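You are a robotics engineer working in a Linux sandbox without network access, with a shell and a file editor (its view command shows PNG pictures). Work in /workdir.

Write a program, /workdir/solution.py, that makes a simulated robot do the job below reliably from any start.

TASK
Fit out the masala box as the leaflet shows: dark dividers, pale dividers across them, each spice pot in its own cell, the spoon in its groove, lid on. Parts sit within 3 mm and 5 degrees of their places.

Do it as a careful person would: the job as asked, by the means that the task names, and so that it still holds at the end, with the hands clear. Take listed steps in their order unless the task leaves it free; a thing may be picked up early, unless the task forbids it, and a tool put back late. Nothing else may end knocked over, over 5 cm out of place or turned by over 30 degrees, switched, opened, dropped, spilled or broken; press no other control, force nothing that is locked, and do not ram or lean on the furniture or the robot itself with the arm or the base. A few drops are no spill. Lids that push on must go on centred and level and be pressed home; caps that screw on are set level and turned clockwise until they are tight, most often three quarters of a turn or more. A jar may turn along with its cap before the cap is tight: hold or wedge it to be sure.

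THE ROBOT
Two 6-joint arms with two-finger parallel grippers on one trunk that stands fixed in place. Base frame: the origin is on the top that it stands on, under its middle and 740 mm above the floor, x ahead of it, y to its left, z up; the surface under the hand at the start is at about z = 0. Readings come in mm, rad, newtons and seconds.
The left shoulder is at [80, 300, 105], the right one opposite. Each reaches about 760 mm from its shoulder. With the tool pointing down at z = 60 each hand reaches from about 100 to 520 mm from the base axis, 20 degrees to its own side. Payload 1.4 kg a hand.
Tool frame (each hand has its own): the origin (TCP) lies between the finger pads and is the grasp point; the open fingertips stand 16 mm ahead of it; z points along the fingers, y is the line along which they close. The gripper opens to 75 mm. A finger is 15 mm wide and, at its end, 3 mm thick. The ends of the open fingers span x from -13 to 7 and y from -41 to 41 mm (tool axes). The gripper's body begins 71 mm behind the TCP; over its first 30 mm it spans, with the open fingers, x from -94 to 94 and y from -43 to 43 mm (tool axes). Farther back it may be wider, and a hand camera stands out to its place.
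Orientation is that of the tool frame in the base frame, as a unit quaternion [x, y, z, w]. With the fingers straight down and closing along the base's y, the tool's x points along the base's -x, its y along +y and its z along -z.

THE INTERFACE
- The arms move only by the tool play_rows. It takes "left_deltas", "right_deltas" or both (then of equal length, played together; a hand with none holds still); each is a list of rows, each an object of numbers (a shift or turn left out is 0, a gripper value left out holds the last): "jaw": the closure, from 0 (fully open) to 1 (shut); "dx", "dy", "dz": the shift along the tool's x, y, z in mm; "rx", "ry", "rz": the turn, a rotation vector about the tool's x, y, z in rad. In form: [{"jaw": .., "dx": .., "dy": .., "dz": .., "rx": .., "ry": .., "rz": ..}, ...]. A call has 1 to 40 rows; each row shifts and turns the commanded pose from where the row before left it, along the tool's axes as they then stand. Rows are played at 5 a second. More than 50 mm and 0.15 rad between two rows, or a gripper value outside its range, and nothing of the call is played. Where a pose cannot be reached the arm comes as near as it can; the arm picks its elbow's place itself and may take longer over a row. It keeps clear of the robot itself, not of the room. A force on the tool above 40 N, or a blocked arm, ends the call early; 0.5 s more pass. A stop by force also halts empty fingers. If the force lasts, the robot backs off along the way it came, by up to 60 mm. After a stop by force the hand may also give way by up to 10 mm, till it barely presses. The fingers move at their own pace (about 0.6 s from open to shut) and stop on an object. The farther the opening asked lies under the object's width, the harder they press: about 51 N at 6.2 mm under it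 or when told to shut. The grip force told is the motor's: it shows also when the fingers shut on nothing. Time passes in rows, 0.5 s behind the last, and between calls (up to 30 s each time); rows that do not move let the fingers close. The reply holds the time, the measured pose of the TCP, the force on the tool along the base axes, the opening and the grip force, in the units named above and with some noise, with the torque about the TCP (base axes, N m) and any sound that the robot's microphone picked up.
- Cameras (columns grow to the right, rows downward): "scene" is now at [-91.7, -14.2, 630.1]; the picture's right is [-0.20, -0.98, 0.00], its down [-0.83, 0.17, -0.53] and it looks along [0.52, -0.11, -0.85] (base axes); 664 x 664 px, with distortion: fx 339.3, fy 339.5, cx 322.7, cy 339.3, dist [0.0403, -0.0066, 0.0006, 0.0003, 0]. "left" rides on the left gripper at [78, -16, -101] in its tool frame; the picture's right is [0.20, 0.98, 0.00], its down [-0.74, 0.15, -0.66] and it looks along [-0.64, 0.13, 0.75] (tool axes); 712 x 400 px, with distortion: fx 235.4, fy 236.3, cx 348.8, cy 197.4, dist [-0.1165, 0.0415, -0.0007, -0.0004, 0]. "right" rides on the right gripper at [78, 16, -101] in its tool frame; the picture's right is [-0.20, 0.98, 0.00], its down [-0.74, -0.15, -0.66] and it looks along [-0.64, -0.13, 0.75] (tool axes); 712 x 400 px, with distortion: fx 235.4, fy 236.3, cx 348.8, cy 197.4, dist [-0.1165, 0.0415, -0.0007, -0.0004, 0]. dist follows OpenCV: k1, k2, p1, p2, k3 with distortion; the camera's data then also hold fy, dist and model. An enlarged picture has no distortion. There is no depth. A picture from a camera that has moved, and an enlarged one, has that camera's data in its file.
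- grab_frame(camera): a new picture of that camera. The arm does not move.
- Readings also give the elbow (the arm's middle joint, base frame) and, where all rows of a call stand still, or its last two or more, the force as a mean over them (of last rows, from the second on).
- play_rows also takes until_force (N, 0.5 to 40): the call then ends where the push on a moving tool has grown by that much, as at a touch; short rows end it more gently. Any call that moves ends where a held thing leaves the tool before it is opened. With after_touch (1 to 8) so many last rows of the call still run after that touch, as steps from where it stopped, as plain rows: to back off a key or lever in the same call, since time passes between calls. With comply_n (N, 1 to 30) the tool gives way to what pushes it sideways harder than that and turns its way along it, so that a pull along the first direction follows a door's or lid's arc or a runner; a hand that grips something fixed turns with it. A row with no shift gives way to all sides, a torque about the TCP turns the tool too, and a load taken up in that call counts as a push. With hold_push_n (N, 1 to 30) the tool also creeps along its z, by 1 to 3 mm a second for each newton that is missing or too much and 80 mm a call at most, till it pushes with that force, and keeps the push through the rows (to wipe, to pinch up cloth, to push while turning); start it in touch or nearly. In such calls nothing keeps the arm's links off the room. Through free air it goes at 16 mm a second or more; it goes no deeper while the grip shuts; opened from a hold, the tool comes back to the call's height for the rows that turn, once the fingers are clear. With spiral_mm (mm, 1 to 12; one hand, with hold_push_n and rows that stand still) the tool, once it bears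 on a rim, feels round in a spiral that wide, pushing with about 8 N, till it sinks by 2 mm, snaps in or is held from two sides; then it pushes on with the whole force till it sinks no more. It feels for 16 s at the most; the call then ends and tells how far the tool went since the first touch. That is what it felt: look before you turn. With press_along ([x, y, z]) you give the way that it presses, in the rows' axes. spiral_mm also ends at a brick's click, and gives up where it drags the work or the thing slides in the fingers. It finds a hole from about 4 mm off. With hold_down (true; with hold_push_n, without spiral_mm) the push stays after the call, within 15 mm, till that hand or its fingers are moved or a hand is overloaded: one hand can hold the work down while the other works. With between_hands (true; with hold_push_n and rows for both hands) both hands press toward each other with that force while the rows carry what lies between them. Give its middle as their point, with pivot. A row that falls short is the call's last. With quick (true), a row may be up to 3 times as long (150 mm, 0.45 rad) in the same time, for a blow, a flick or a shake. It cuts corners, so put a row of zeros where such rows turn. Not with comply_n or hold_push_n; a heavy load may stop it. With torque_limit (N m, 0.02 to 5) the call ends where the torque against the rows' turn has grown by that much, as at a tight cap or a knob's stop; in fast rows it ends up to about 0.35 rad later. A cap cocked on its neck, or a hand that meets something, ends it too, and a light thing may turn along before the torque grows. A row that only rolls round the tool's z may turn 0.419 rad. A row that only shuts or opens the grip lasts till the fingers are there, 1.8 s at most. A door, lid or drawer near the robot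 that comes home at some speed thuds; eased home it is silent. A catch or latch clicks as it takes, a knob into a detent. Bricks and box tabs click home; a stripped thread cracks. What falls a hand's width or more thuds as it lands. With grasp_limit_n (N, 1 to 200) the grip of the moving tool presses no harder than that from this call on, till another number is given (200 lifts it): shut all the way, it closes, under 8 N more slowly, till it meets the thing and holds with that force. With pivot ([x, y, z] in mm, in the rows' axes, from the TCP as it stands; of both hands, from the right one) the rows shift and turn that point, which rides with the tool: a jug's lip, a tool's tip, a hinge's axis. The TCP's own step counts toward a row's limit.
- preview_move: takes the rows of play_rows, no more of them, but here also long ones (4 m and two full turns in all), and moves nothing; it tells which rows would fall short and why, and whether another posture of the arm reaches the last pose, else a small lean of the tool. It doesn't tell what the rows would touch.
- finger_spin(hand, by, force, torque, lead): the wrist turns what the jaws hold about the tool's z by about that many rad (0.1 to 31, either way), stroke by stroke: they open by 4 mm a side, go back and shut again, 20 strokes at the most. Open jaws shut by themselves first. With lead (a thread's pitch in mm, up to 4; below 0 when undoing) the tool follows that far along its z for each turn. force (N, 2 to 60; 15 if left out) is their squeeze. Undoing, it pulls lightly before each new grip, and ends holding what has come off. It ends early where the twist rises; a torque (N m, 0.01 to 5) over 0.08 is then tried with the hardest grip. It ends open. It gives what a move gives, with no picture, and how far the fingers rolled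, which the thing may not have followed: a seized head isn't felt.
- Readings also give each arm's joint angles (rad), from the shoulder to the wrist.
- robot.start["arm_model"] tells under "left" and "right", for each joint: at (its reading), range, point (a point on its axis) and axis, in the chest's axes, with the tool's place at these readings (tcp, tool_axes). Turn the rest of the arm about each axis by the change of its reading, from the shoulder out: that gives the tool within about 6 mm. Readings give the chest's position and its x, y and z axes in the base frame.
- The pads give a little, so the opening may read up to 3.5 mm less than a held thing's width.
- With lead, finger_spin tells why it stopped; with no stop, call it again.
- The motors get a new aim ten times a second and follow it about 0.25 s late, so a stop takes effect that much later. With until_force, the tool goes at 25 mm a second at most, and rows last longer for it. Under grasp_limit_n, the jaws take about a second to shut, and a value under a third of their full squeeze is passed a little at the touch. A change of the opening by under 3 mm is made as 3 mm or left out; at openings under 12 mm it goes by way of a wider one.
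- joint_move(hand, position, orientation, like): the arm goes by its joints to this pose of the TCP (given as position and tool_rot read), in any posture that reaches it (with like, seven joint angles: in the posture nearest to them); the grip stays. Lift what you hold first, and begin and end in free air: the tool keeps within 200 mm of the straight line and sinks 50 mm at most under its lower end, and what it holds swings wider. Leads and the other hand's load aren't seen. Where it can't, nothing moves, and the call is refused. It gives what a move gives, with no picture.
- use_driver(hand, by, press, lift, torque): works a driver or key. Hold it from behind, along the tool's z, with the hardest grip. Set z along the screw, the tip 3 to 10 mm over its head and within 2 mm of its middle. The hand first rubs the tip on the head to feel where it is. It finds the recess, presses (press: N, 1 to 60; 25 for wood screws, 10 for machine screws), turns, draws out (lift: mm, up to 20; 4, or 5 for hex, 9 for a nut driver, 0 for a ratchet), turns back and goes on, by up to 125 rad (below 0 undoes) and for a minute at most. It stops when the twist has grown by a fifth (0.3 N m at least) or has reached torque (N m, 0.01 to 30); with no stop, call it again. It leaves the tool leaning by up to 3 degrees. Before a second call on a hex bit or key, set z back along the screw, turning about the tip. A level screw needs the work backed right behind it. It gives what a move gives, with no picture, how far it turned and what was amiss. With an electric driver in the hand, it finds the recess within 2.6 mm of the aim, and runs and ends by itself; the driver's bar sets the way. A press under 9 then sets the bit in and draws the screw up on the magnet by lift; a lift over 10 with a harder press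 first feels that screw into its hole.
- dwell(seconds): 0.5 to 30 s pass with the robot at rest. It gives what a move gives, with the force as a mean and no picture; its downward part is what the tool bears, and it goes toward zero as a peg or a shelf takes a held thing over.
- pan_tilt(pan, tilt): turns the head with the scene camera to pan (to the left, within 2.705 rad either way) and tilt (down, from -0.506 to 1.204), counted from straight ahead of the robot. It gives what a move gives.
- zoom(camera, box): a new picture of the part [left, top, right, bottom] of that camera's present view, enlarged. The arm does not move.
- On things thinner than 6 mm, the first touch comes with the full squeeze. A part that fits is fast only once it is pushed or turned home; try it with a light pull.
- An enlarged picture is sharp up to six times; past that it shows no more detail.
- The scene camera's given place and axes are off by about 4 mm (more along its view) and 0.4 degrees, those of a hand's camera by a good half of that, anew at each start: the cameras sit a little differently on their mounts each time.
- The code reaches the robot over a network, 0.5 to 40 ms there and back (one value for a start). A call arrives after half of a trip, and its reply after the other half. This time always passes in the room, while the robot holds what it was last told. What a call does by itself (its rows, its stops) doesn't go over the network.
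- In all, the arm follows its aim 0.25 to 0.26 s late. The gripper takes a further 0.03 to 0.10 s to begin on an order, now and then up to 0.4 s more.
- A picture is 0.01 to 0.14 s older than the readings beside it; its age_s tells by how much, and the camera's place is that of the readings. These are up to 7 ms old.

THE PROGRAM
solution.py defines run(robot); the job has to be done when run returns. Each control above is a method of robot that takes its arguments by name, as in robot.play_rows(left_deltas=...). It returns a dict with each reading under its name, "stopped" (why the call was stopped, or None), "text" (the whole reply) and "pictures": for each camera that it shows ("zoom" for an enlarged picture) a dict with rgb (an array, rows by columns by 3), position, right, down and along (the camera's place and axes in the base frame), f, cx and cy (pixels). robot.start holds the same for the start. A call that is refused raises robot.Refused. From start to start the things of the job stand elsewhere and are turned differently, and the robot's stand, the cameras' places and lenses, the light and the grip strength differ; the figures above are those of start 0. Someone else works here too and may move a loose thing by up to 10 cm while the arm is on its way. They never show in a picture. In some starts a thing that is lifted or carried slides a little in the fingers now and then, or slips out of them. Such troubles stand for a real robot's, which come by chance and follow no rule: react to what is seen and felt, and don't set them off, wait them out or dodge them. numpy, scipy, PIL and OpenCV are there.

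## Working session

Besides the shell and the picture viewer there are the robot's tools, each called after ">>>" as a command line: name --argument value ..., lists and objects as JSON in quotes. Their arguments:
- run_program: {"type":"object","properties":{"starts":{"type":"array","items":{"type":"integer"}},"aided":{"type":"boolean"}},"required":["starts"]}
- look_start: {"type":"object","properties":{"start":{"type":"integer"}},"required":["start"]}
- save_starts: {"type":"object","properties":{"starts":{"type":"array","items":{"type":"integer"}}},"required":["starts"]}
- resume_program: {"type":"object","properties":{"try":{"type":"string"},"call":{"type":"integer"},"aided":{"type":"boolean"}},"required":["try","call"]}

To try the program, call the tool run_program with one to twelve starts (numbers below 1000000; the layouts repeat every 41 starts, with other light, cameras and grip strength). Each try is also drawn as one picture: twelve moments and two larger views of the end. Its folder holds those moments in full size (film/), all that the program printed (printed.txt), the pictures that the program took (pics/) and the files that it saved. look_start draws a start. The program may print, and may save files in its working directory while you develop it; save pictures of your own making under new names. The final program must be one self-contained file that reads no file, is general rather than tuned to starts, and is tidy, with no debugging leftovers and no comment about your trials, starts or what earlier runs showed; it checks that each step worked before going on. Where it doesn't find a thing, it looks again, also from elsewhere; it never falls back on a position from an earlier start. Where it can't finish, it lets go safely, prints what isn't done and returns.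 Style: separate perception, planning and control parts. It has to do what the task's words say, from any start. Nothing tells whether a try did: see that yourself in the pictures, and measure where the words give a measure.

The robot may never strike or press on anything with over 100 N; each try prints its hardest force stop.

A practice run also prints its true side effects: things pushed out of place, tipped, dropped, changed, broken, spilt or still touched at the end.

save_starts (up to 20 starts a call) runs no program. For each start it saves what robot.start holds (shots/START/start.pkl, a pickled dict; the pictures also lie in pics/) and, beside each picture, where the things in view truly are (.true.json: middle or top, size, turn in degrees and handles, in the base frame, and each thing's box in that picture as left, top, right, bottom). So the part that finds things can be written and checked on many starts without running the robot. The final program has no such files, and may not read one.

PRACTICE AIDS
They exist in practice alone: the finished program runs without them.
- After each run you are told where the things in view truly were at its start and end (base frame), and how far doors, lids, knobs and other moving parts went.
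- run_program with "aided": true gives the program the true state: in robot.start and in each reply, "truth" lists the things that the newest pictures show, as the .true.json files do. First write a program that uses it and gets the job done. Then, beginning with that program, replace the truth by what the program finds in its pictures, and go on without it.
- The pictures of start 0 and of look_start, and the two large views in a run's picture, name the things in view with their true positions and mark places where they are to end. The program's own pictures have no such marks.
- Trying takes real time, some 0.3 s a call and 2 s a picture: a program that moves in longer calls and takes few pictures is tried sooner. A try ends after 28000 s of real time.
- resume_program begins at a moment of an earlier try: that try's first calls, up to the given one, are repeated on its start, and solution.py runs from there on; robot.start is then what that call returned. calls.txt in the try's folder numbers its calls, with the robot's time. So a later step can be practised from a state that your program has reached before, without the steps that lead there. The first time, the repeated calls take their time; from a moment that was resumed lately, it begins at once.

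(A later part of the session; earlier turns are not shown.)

View /workdir/dev/m1.png

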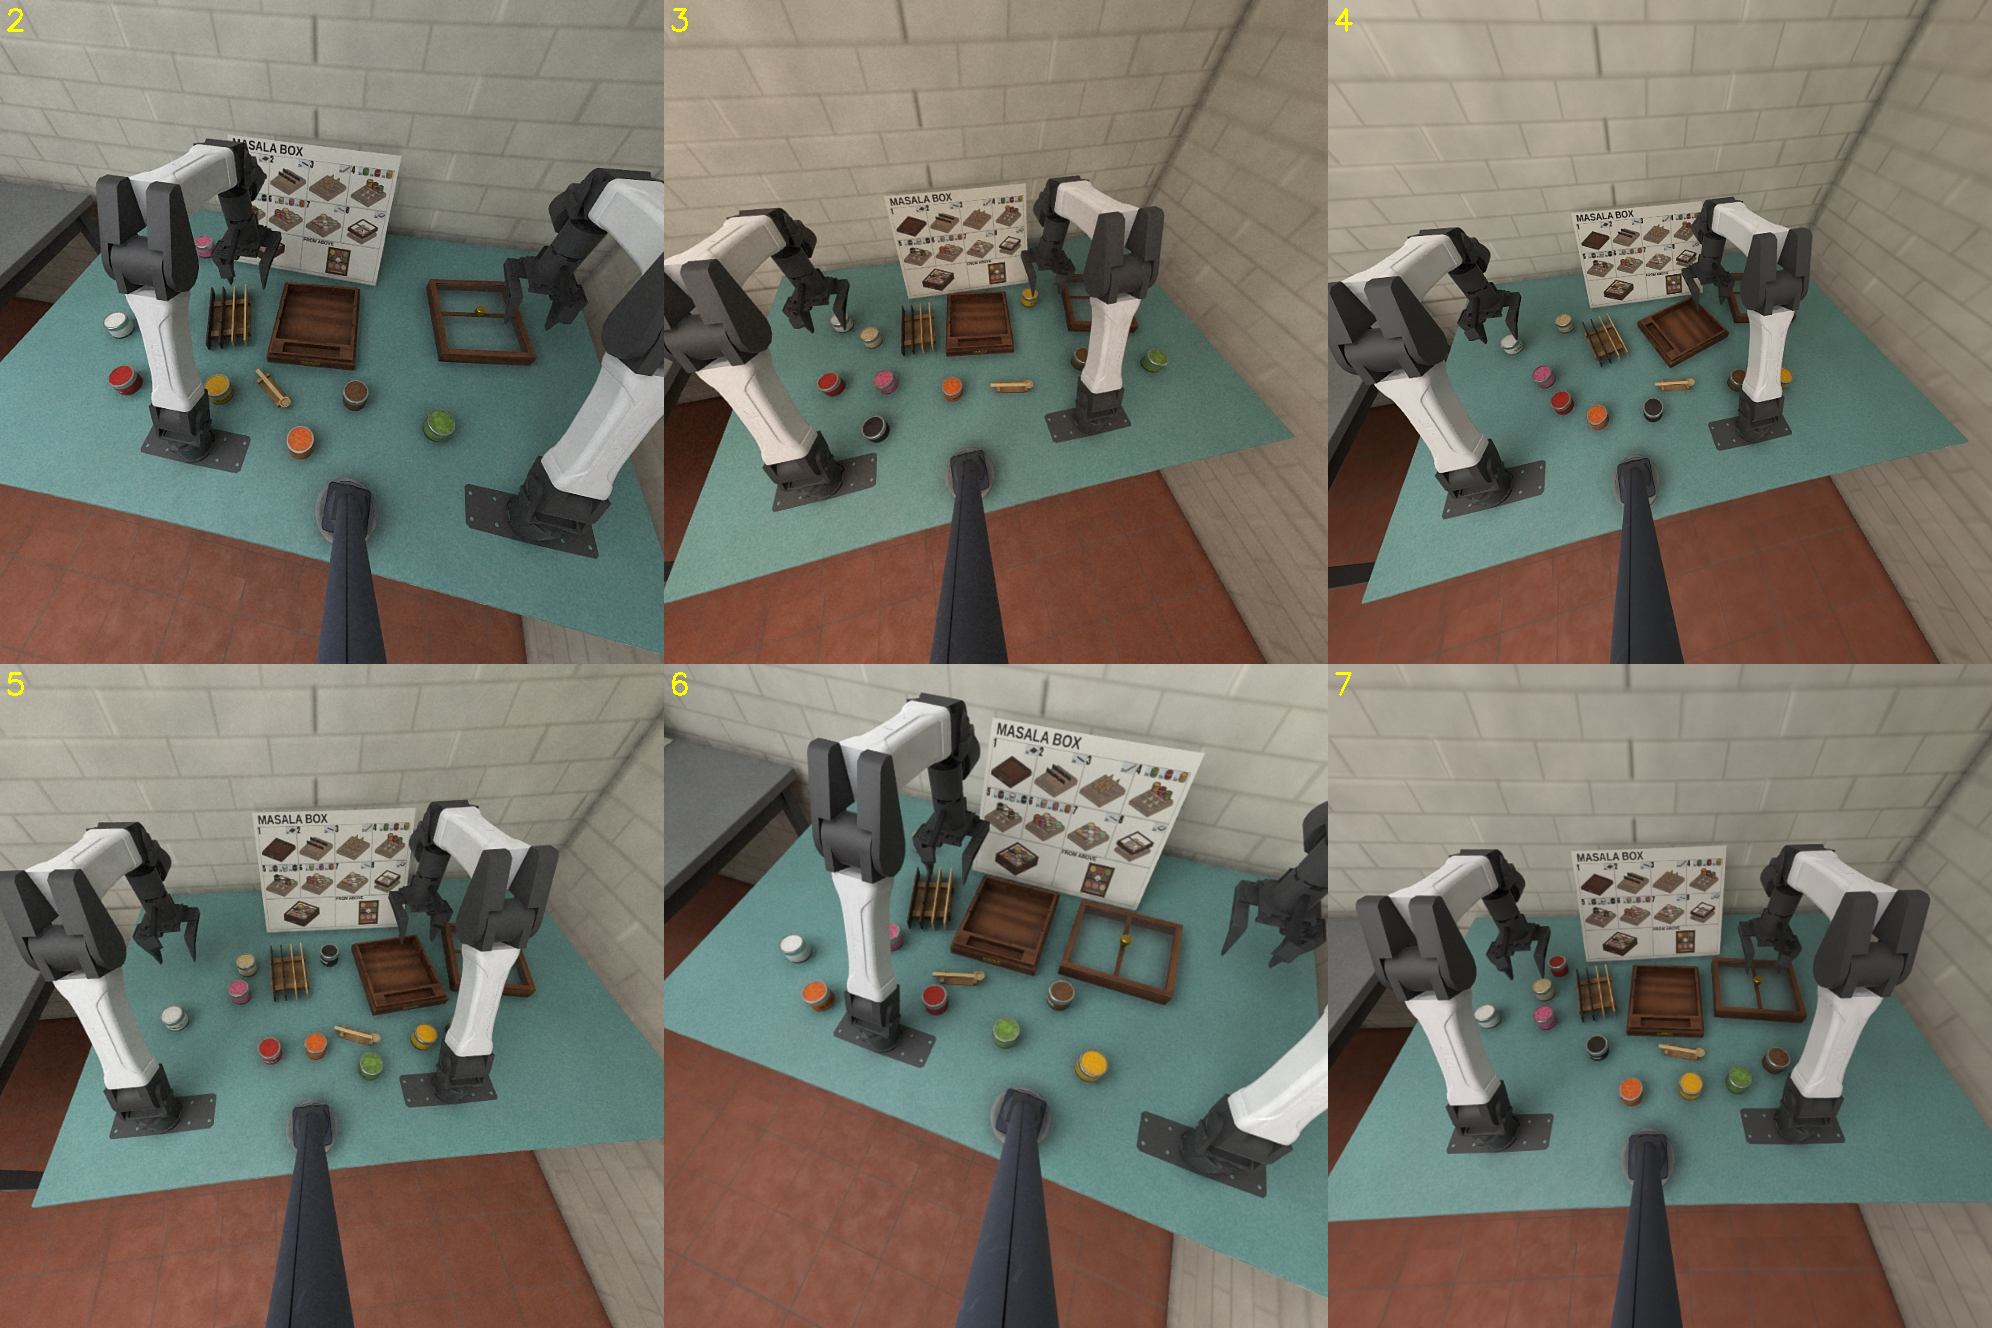

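View /workdir/dev/m2.png

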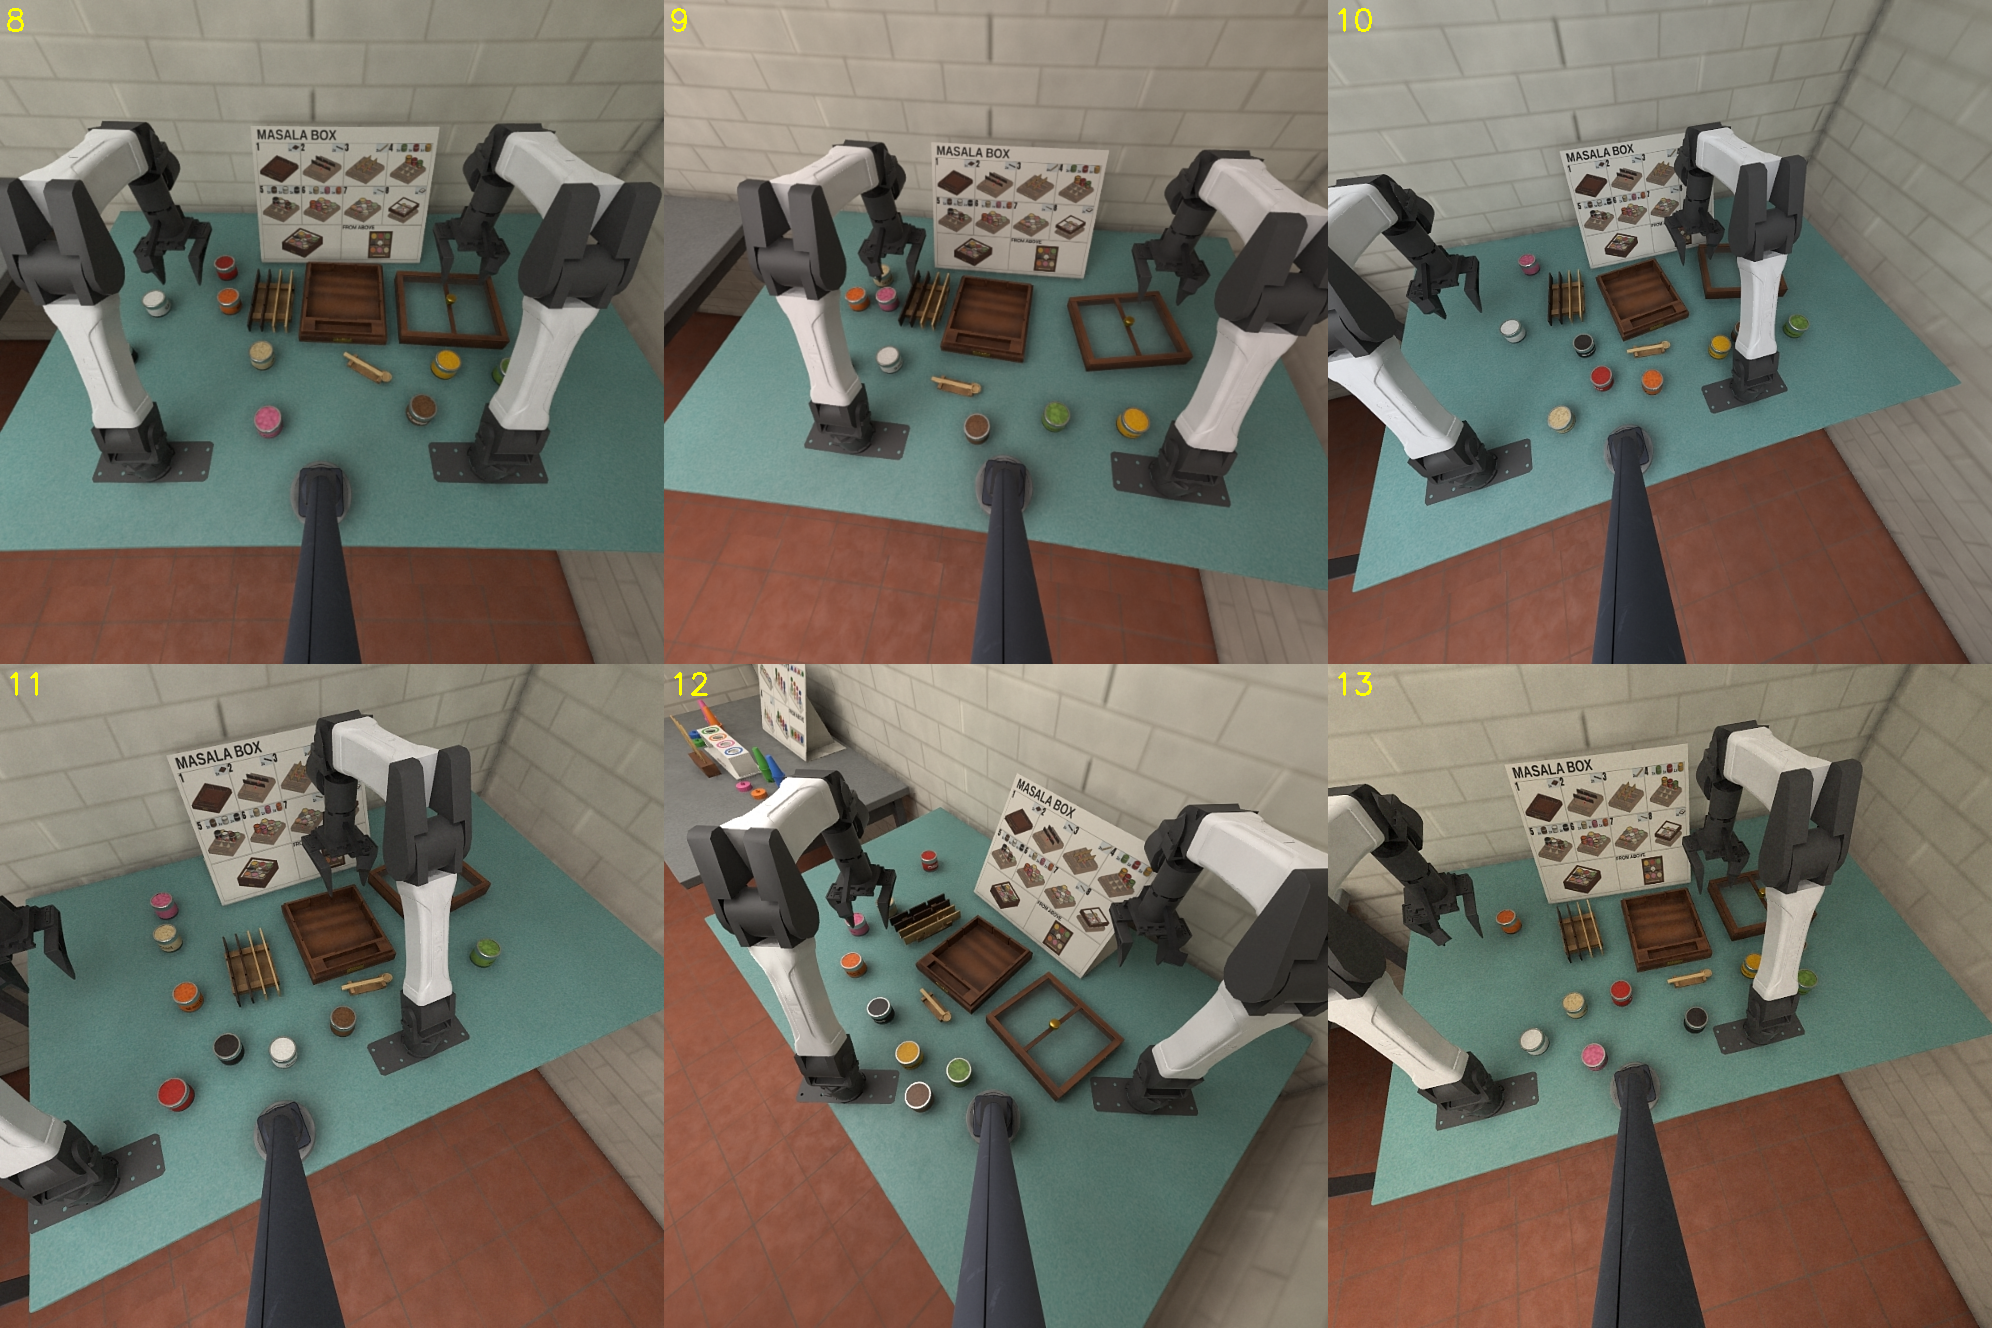

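```bash
cd /workdir; cat > solution.py <<'E'
import numpy as np, pickle
def run(robot):
    out=[]
    for box in [(245,115,445,275),(245,130,345,230),(345,130,445,230),(335,215,425,275),(260,215,340,275),(290,250,400,360),(240,260,310,340),(335,335,400,400),(385,255,515,365),(240,335,285,380),(425,340,470,385)]:
        r=robot.zoom(camera='scene',box=list(box))
        p=r['pictures']['zoom']
        print(box,{k:(v if k!='rgb' else v.shape) for k,v in p.items()}, r.keys())
        out.append(r)
    print(r['text'])
    print(robot.start['truth'])
    print([a for a in dir(robot) if not a.startswith('_')])
    pickle.dump(out,open('z8.pkl','wb'))
E
```

```text
(no output)
```

>>> run_program --starts '[8]' --aided true

```text
start 8: the program ran to its end; ended at 1 s after 11 calls; force stops 0; side effects: none; picture: runs/004_start8/film.png
truly, at the start (base frame, mm): wooden masala box middle [428.0, -52.0, 17.0], turned -93.0 degrees; dark divider middle [429.0, 161.0, 19.0], turned -2.0 degrees; pale divider middle [427.0, 105.0, 19.0], turned -2.0 degrees; dark divider middle [428.0, 133.0, 19.0], turned -2.0 degrees; pale divider middle [426.0, 77.0, 19.0], turned -2.0 degrees; yellow turmeric pot middle [250.0, -260.0, 21.0], turned 113.0 degrees; red chilli pot middle [526.0, 243.0, 21.0], turned 79.0 degrees; green cardamom pot middle [231.0, -383.0, 21.0], turned -96.0 degrees; black mustard pot middle [269.0, 420.0, 21.0], turned -159.0 degrees; white salt pot middle [408.0, 385.0, 21.0], turned 4.0 degrees; brown cumin pot middle [149.0, -192.0, 21.0], turned -122.0 degrees; orange mace pot middle [417.0, 217.0, 21.0], turned -2.0 degrees; pink rose petal pot middle [125.0, 99.0, 21.0], turned -112.0 degrees; beige sesame pot middle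 [269.0, 126.0, 21.0], turned 12.0 degrees; little wooden spice spoon middle [247.0, -96.0, 16.0], turned -124.0 degrees; glazed masala box lid middle [405.0, -294.0, 28.0], turned -4.0 degrees
truly, at the end (base frame, mm): wooden masala box middle [428.0, -52.0, 17.0], turned -93.0 degrees; dark divider middle [429.0, 161.0, 19.0], turned -2.0 degrees; pale divider middle [427.0, 105.0, 19.0], turned -2.0 degrees; dark divider middle [428.0, 133.0, 19.0], turned -2.0 degrees; pale divider middle [426.0, 77.0, 19.0], turned -2.0 degrees; yellow turmeric pot middle [250.0, -260.0, 21.0], turned 113.0 degrees; red chilli pot middle [526.0, 243.0, 21.0], turned 79.0 degrees; green cardamom pot middle [231.0, -383.0, 21.0], turned -96.0 degrees; black mustard pot middle [269.0, 420.0, 21.0], turned -159.0 degrees; white salt pot middle [408.0, 385.0, 21.0], turned 4.0 degrees; brown cumin pot middle [149.0, -192.0, 21.0], turned -122.0 degrees; orange mace pot middle [417.0, 217.0, 21.0], turned -2.0 degrees; pink rose petal pot middle [125.0, 99.0, 21.0], turned -112.0 degrees; beige sesame pot middle [269.0, 126.0, 21.0], turned 12.0 degrees; little wooden spice spoon middle [247.0, -96.0, 16.0], turned -124.0 degrees; glazed masala box lid middle [405.0, -294.0, 28.0], turned -4.0 degrees
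6.6, 'cy': -9.6, 'age_s': 0.03, 'rgb': (664, 664, 3)} dict_keys(['stopped', 'text', '14.83 times; it has an f, cx and cy of its own', 'truth', 'pictures'])
14.83 times; it has an f, cx and cy of its own
[{'name': 'wooden masala box', 'centre': [428.0, -52.0, 17.0], 'size': [196.0, 228.0, 34.0], 'yaw': -93.0, 'tilt': 0, 'foot_top_z': [0.0, 34.0]}, {'name': 'dark divider', 'centre': [429.0, 161.0, 19.0], 'size': [175.0, 4.0, 26.0], 'yaw': -2.0, 'tilt': 0, 'foot_top_z': [6.0, 32.0]}, {'name': 'pale divider', 'centre': [427.0, 105.0, 19.0], 'size': [175.0, 4.0, 26.0], 'yaw': -2.0, 'tilt': 0, 'foot_top_z': [6.0, 32.0]}, {'name': 'dark divider', 'centre': [428.0, 133.0, 19.0], 'size': [175.0, 4.0, 26.0], 'yaw': -2.0, 'tilt': 0, 'foot_top_z': [6.0, 32.0]}, {'name': 'pale divider', 'centre': [426.0, 77.0, 19.0], 'size': [175.0, 4.0, 26.0], 'yaw': -2.0, 'tilt': 0, 'foot_top_z': [6.0, 32.0]}, {'name': 'yellow turmeric pot', 'centre': [250.0, -260.0, 21.0], 'size': [50.0, 50.0, 42.0], 'yaw': 113.0, 'tilt': 0, 'foot_top_z': [0.0, 42.0]}, {'name': 'red chilli pot', 'centre': [526.0, 243.0, 21.0], 'size': [50.0, 50.0, 42.0], 'yaw': 79.0, 'tilt': 0, 'foot_top_z': [0.0, 42.0]}, {'name': 'green cardamom pot', 'centre': [231.0, -383.0, 21.0], 'size': [50.0, 50.0, 42.0], 'yaw': -96.0, 'tilt': 0, 'foot_top_z': [0.0, 42.0]}, {'name': 'black mustard pot', 'centre': [269.0, 420.0, 21.0], 'size': [50.0, 50.0, 42.0], 'yaw': -159.0, 'tilt': 0, 'foot_top_z': [0.0, 42.0]}, {'name': 'white salt pot', 'centre': [408.0, 385.0, 21.0], 'size': [50.0, 50.0, 42.0], 'yaw': 4.0, 'tilt': 0, 'foot_top_z': [0.0, 42.0]}, {'name': 'brown cumin pot', 'centre': [149.0, -192.0, 21.0], 'size': [50.0, 50.0, 42.0], 'yaw': -122.0, 'tilt': 0, 'foot_top_z': [0.0, 42.0]}, {'name': 'orange mace pot', 'centre': [417.0, 217.0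, 21.0], 'size': [50.0, 50.0, 42.0], 'yaw': -2.0, 'tilt': 0, 'foot_top_z': [0.0, 42.0]}, {'name': 'pink rose petal pot', 'centre': [125.0, 99.0, 21.0], 'size': [50.0, 50.0, 42.0], 'yaw': -112.0, 'tilt': 0, 'foot_top_z': [0.0, 42.0]}, {'name': 'beige sesame pot', 'centre': [269.0, 126.0, 21.0], 'size': [50.0, 50.0, 42.0], 'yaw': 12.0, 'tilt': 0, 'foot_top_z': [0.0, 42.0]}, {'name': 'little wooden spice spoon', 'centre': [247.0, -96.0, 16.0], 'size': [112.0, 22.0, 7.0], 'yaw': -124.0, 'tilt': 0, 'foot_top_z': [12.0, 19.0]}, {'name': 'glazed masala box lid', 'centre': [405.0, -294.0, 28.0], 'size': [196.0, 228.0, 56.0], 'yaw': -4.0, 'tilt': 0, 'foot_top_z': [0.0, 56.0]}]
['Refused', 'start']
```

```bash
cd /workdir; ls -R runs/004_start8 | head -60; head -c 3000 runs/004_start8/printed.txt; cat runs/004_start8/calls.txt
```

```text
runs/004_start8:
calls.txt
film
film.png
pics
printed.txt
solution.py
z8.pkl

runs/004_start8/film:
00_0s.png
01_0s.png
02_0s.png
03_0s.png
04_0s.png
05_0s.png
06_1s.png
07_1s.png
08_1s.png
09_1s.png
10_1s.png
11_1s.png

runs/004_start8/pics:
000_left.json
000_left.png
000_right.json
000_right.png
000_scene.json
000_scene.png
001_zoom.json
001_zoom.png
002_zoom.json
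002_zoom.png
003_zoom.json
003_zoom.png
004_zoom.json
004_zoom.png
005_zoom.json
005_zoom.png
006_zoom.json
006_zoom.png
007_zoom.json
007_zoom.png
008_zoom.json
008_zoom.png
009_zoom.json
009_zoom.png
010_zoom.json
010_zoom.png
011_zoom.json
011_zoom.png
(245, 115, 445, 275) {'position': array([-8.910e+01,  4.000e-01,  6.314e+02]), 'right': array([ 0.0059, -1.    ,  0.    ]), 'down': array([-0.837 , -0.005 , -0.5471]), 'along': array([ 0.5471,  0.0033, -0.837 ]), 'f': 1105.0, 'cx': 258.4, 'cy': 806.9, 'age_s': 0.017, 'rgb': (664, 664, 3)} dict_keys(['stopped', 'text', '3.34 times; it has an f, cx and cy of its own', 'truth', 'pictures'])
(245, 130, 345, 230) {'position': array([-8.910e+01,  4.000e-01,  6.314e+02]), 'right': array([ 0.0059, -1.    ,  0.    ]), 'down': array([-0.837 , -0.005 , -0.5471]), 'along': array([ 0.5471,  0.0033, -0.837 ]), 'f': 2209.2, 'cx': 515.6, 'cy': 1382.8, 'age_s': 0.034, 'rgb': (664, 664, 3)} dict_keys(['stopped', 'text', '6.67 times; it has an f, cx and cy of its own', 'truth', 'pictures'])
(345, 130, 445, 230) {'position': array([-8.910e+01,  4.000e-01,  6.314e+02]), 'right': array([ 0.0059, -1.    ,  0.    ]), 'down': array([-0.837 , -0.005 , -0.5471]), 'along': array([ 0.5471,  0.0033, -0.837 ]), 'f': 2216.3, 'cx': -147.3, 'cy': 1385.1, 'age_s': 0.017, 'rgb': (664, 664, 3)} dict_keys(['stopped', 'text', '6.69 times; it has an f, cx and cy of its own', 'truth', 'pictures'])
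(335, 215, 425, 275) {'position': array([-8.910e+01,  4.000e-01,  6.314e+02]), 'right': array([ 0.0059, -1.    ,  0.    ]), 'down': array([-0.837 , -0.005 , -0.5471]), 'along': array([ 0.5471,  0.0033, -0.837 ]), 'f': 2455.8, 'cx': -90.8, 'cy': 1027.6, 'age_s': 0.034, 'rgb': (664, 664, 3)} dict_keys(['stopped', 'text', '7.42 times; it has an f, cx and cy of its own', 'truth', 'pictures'])
(260, 215, 340, 275) {'position': array([-8.910e+01,  4.000e-01,  6.314e+02]), 'right': array([ 0.0059, -1.    ,  0.    ]), 'down': array([-0.837 , -0.005 , -0.5471]), 'along': array([ 0.5471,  0.0033, -0.837 ]), 'f': 2756.0, 'cx': 520.2, 'cy': 1113.3, 'age_s': 0.04, 'rgb': (664, 664, 3)} dict_keys(['stopped', 'text', '8.32 times; it has an f, cx and cy of its own', 'truth', 'pictures'])
(290, 250, 400, 360) {'position': array([-8.910e+01,  4.000e-01,  6.314e+02]), 'right': array([ 0.0059, -1.    ,  0.    ]), 'down': array([-0.837 , -0.005 , -0.5471]), 'along': array([ 0.5471,  0.0033, -0.837 ]), 'f': 2003.3, 'cx': 197.7, 'cy': 538.7, 'age_s': 0.024, 'rgb': (664, 664, 3)} dict_keys(['stopped', 'text', '6.05 times; it has an f, cx and cy of its own', 'truth', 'pictures'])
(240, 260, 310, 340) {'position': array([-8.910e+01,  4.000e-01,  6.314e+02]), 'right': array([ 0.0059, -1.    ,  0.    ]), 'down': array([-0.837 , -0.005 , -0.5471]), 'along': array([ 0.5471,  0.0033, -0.837 ]), 'f': 2753.2, 'cx': 727.7, 'cy': 657.9, 'age_s': 0.04, 'rgb': (664, 664, 3)} dict_keys(['stopped', 'text', '8.32 times; it has an f, cx and cy of its own', 'truth', 'pictures'])
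(335, 335, 400, 400) {'position': array([-8.910e+01,  4.000e-01,  6.314e+02]), 'right': array([ 0.0059, -1.    ,  0.    ]), 'down': array([-0.837 , -0.005 , -0.5471]), 'along': array([ 0.5471,  0.0033, -0.837 ]), 'f': 3387.3, 'cx': -125.6, 'cy': 44.0, 'age_s':1 0.1 s zoom
2 0.1 s zoom
3 0.1 s zoom
4 0.2 s zoom
5 0.2 s zoom
6 0.3 s zoom
7 0.3 s zoom
8 0.4 s zoom
9 0.4 s zoom
10 0.5 s zoom
11 0.5 s zoom
```

```bash
cd /workdir; cat > dev/tile.py <<'E'
import cv2,sys,numpy as np
out,n=sys.argv[1],int(sys.argv[2])
ims=[cv2.imread(f) for f in sys.argv[3:]]
h=max(i.shape[0] for i in ims);w=max(i.shape[1] for i in ims)
ims=[cv2.copyMakeBorder(i,0,h-i.shape[0],0,w-i.shape[1],0) for i in ims]
while len(ims)%n: ims.append(np.zeros_like(ims[0]))
cv2.imwrite(out,np.vstack([np.hstack(ims[i:i+n]) for i in range(0,len(ims),n)]))
E
P=runs/004_start8/pics; python3 dev/tile.py dev/a.png 2 $P/002_zoom.png $P/003_zoom.png $P/005_zoom.png $P/004_zoom.png; python3 dev/tile.py dev/b.png 3 $P/006_zoom.png $P/007_zoom.png $P/008_zoom.png $P/009_zoom.png $P/010_zoom.png $P/001_zoom.png
```

```text
(no output)
```

View /workdir/dev/a.png

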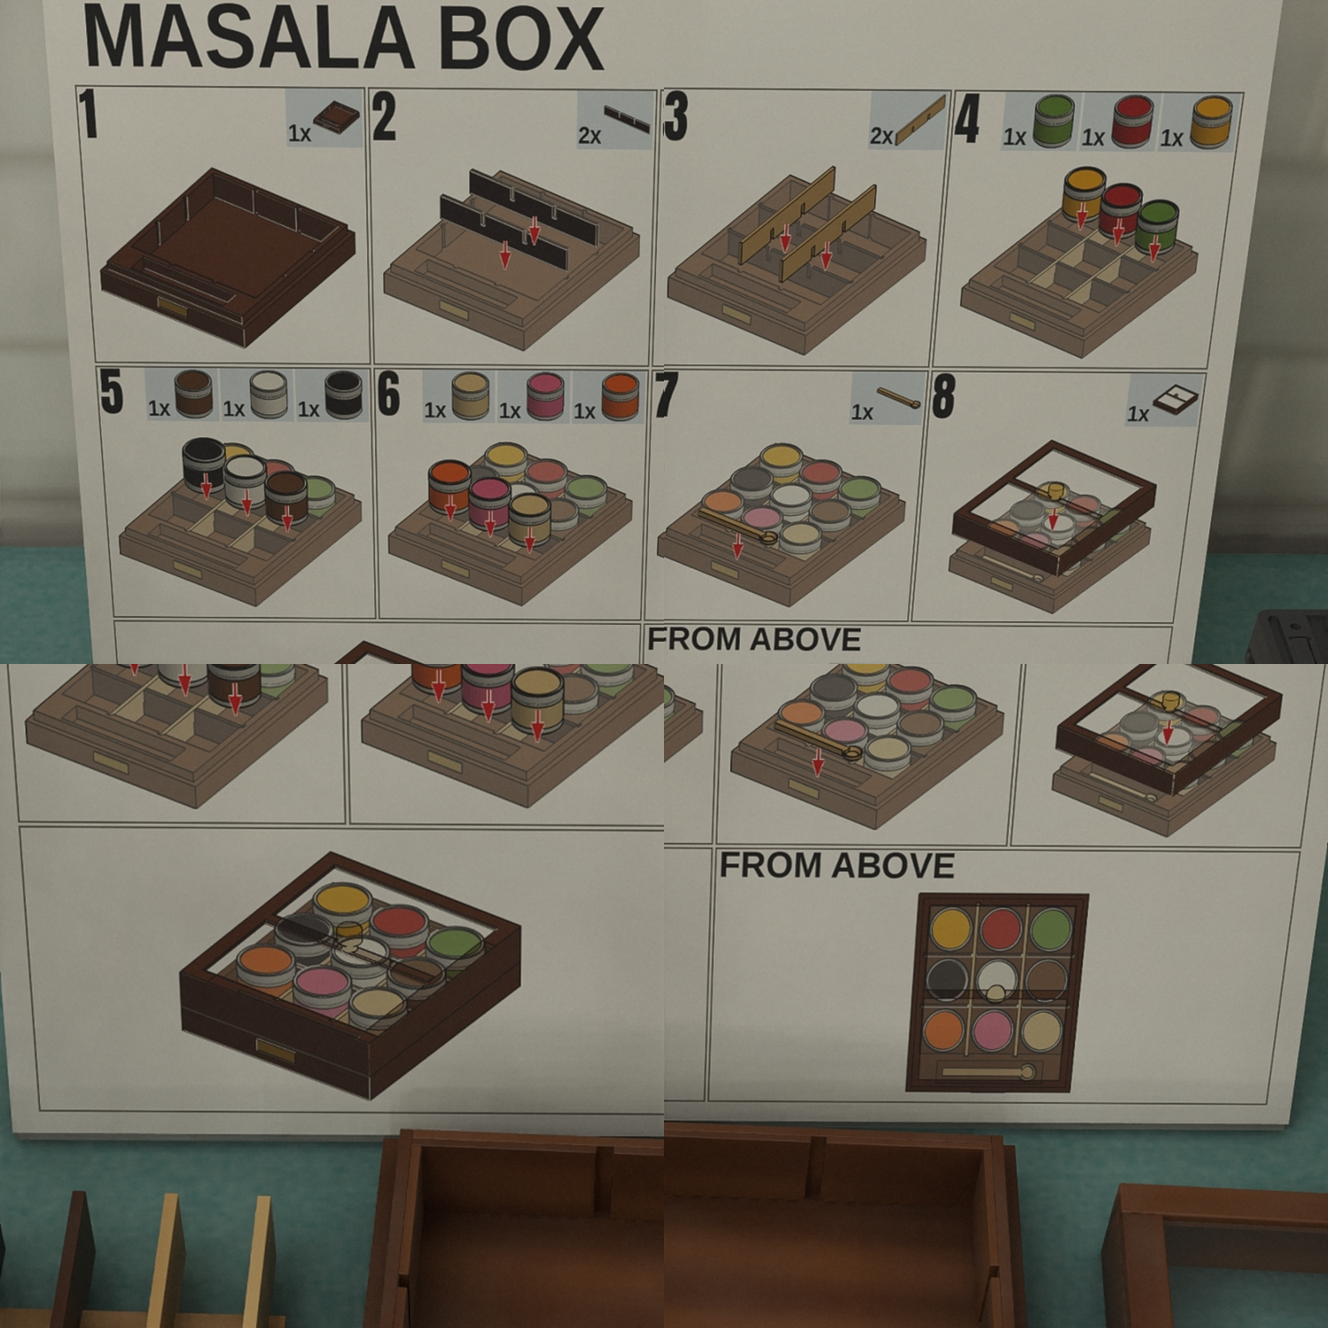

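View /workdir/dev/b.png

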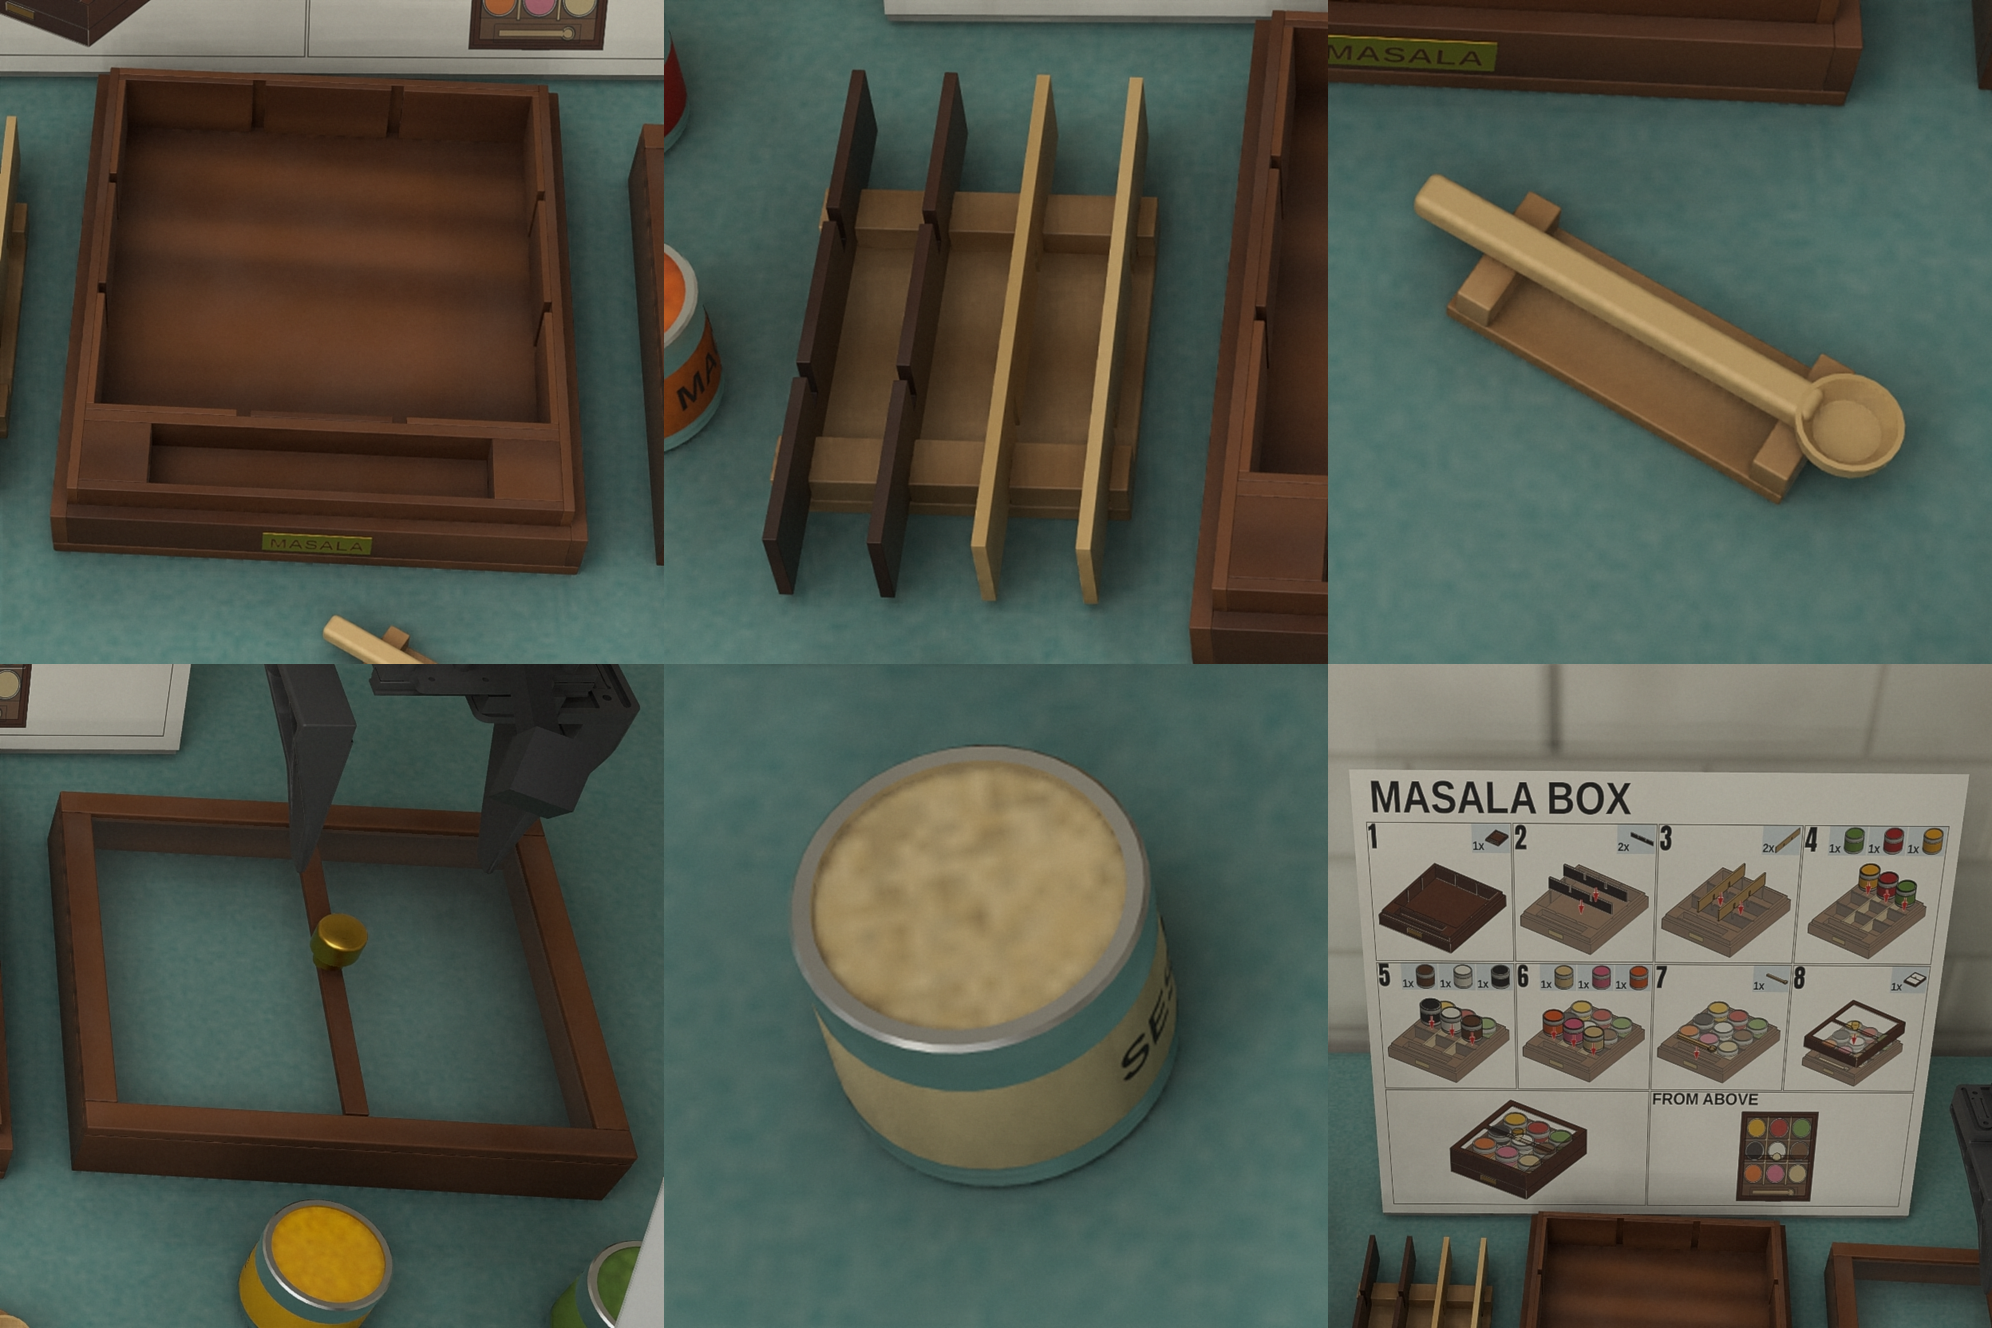

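```bash
cd /workdir; cat > dev/kin0.py <<'E'
import pickle,numpy as np
from scipy.spatial.transform import Rotation as Ro
np.set_printoptions(precision=3,suppress=True,linewidth=160)
for s in (0,8,12,15):
  d=pickle.load(open(f'shots/{s}/start.pkl','rb'))
  for h in ('left','right'):
    m=d['arm_model'][h]
    P=np.array(m['point'])+[0,0,105];A=np.array(m['axis']);q=np.array(m['at'])
    T=np.eye(4);T[:3,:3]=np.array(m['tool_axes']).T;T[:3,3]=np.array(m['tcp'])+[0,0,105]
    # go to reference posture
    ref=np.array([0,0,0,np.pi/2,0,np.pi/2,0])
    for i in range(7):
        if i==2: continue
        R=Ro.from_rotvec(A[i]/np.linalg.norm(A[i])*(ref[i]-q[i])).as_matrix()
        p=P[i].copy()
        P[i+1:]=(P[i+1:]-p)@R.T+p;A[i+1:]=A[i+1:]@R.T
        T[:3,3]=R@(T[:3,3]-p)+p;T[:3,:3]=R@T[:3,:3]
    print(s,h,P[[0,1,3,4,5,6]].round(1).tolist(),T[:3,3].round(1))
    if s==0: print(A.round(3).tolist(),T[:3,:3].round(3).tolist())
E
python3 dev/kin0.py
cat > solution.py <<'E'
import numpy as np, pickle, time
from scipy.spatial.transform import Rotation as Ro
def Rdown(yaw,tilt=0):
    return Ro.from_euler('z',yaw,degrees=True)*Ro.from_euler('y',180-tilt,degrees=True)
def run(robot):
    out=[]
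    def show(tag,r,h='left'):
        print(tag,r.get('clock'),r.get(h+'_position'),r.get(h+'_tool_rot'),r.get(h+'_joint angles'),r.get(h+'_ft_force'),r['stopped'],list(r.get('pictures',{})),round(time.time()-t0,1))
        out.append((tag,r))
    t0=time.time()
    r=robot.zoom(camera='scene',box=[110,170,240,300]);out.append(('z',r))
    r=robot.zoom(camera='scene',box=[410,170,540,300]);out.append(('z',r))
    r=robot.play_rows(left_deltas=[{'dz':-10}]*3);show('rows',r);print(r['text'])
    r=robot.joint_move(hand='left',position=[330,130,160],orientation=list(Rdown(-90).as_quat()));show('jm',r);print(r['text'])
    r=robot.grab_frame(camera='scene');out.append(('s',r))
    r=robot.zoom(camera='scene',box=[170,170,340,340]);out.append(('z',r))
    r=robot.preview_move(left_deltas=[{'dy':300}]);print(r)
    r=robot.play_rows(left_deltas=[{'jaw':0.9}]);show('rows',r)
    r=robot.zoom(camera='scene',box=[170,170,340,340]);out.append(('z',r))
    for k in range(8):
        r=robot.play_rows(left_deltas=[{'dy':0.5}]);show('dy+.5',r)
    for k in range(10):
        r=robot.play_rows(left_deltas=[{'dy':-0.5}]);show('dy-.5',r)
    r=robot.dwell(seconds=1);show('dwell',r)
    r=robot.joint_move(hand='left',position=[330,130,160],orientation=list(Rdown(-90).as_quat()));show('jm',r)
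    r=robot.joint_move(hand='left',position=[331,130,160],orientation=list(Rdown(-90).as_quat()));show('jm',r)
    r=robot.joint_move(hand='left',position=[333,130,160],orientation=list(Rdown(-90).as_quat()));show('jm',r)
    r=robot.joint_move(hand='left',position=[336,130,160],orientation=list(Rdown(-90).as_quat()));show('jm',r)
    pickle.dump(out,open('e.pkl','wb'))
E
```

```text
0 left [[60.0, 300.0, 64.1], [80.0, 299.9, 105.0], [79.9, 300.0, 369.0], [324.9, 299.9, 429.1], [398.9, 300.0, 468.6], [434.2, 299.9, 429.2]] [565.3 299.9 385.2]
[[0.0, 0.0, -1.0], [0.0, 1.0, 0.0], [0.0, 0.0, 0.0], [0.0, 1.0, 0.0], [0.0, 1.0, 0.0], [-0.0, -0.0, 1.0], [-1.0, 0.0, -0.0]] [[0.0, 0.0, 1.0], [-0.0, 1.0, -0.0], [-1.0, -0.0, 0.0]]
0 right [[60.0, -300.0, 64.1], [80.0, -300.0, 105.0], [79.9, -300.0, 369.0], [324.9, -300.0, 429.1], [399.0, -300.0, 468.6], [434.3, -300.0, 429.1]] [ 565.2 -300.   385. ]
[[0.0, 0.0, 1.0], [0.0, 1.0, 0.0], [0.0, 0.0, 0.0], [0.0, 1.0, -0.0], [0.0, 1.0, -0.0], [-0.0, -0.0, -1.0], [1.0, -0.0, -0.0]] [[-0.0, 0.0, 1.0], [-0.0, 1.0, -0.0], [-1.0, -0.0, -0.0]]
8 left [[60.0, 300.0, 64.1], [80.0, 299.9, 105.0], [80.0, 300.0, 369.0], [325.0, 300.0, 428.9], [399.1, 300.0, 468.4], [434.3, 300.0, 428.9]] [565.3 300.  384.9]
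8 right [[60.0, -300.0, 64.1], [80.0, -299.9, 105.0], [80.0, -300.0, 369.0], [325.0, -300.0, 429.1], [399.1, -300.0, 468.5], [434.4, -299.9, 429.1]] [ 565.3 -300.   385. ]
12 left [[60.0, 300.0, 64.1], [80.0, 300.0, 105.0], [80.0, 299.9, 369.0], [325.0, 300.0, 429.0], [399.0, 300.0, 468.4], [434.2, 300.0, 429.0]] [565.2 300.  385. ]
12 right [[60.0, -300.0, 64.1], [80.0, -300.0, 105.0], [80.0, -300.0, 369.1], [325.0, -300.0, 429.0], [399.0, -300.0, 468.5], [434.2, -300.0, 429.0]] [ 565.3 -300.   385. ]
15 left [[60.0, 300.0, 64.1], [80.0, 300.0, 105.0], [80.0, 300.0, 369.1], [325.0, 300.0, 429.0], [398.9, 300.0, 468.5], [434.3, 300.0, 429.0]] [565.2 300.  385. ]
15 right [[60.0, -300.0, 64.1], [80.0, -299.9, 105.0], [80.0, -300.0, 369.0], [325.0, -299.9, 429.0], [399.0, -300.0, 468.4], [434.3, -300.0, 429.0]] [ 565.3 -299.9  385. ]
```

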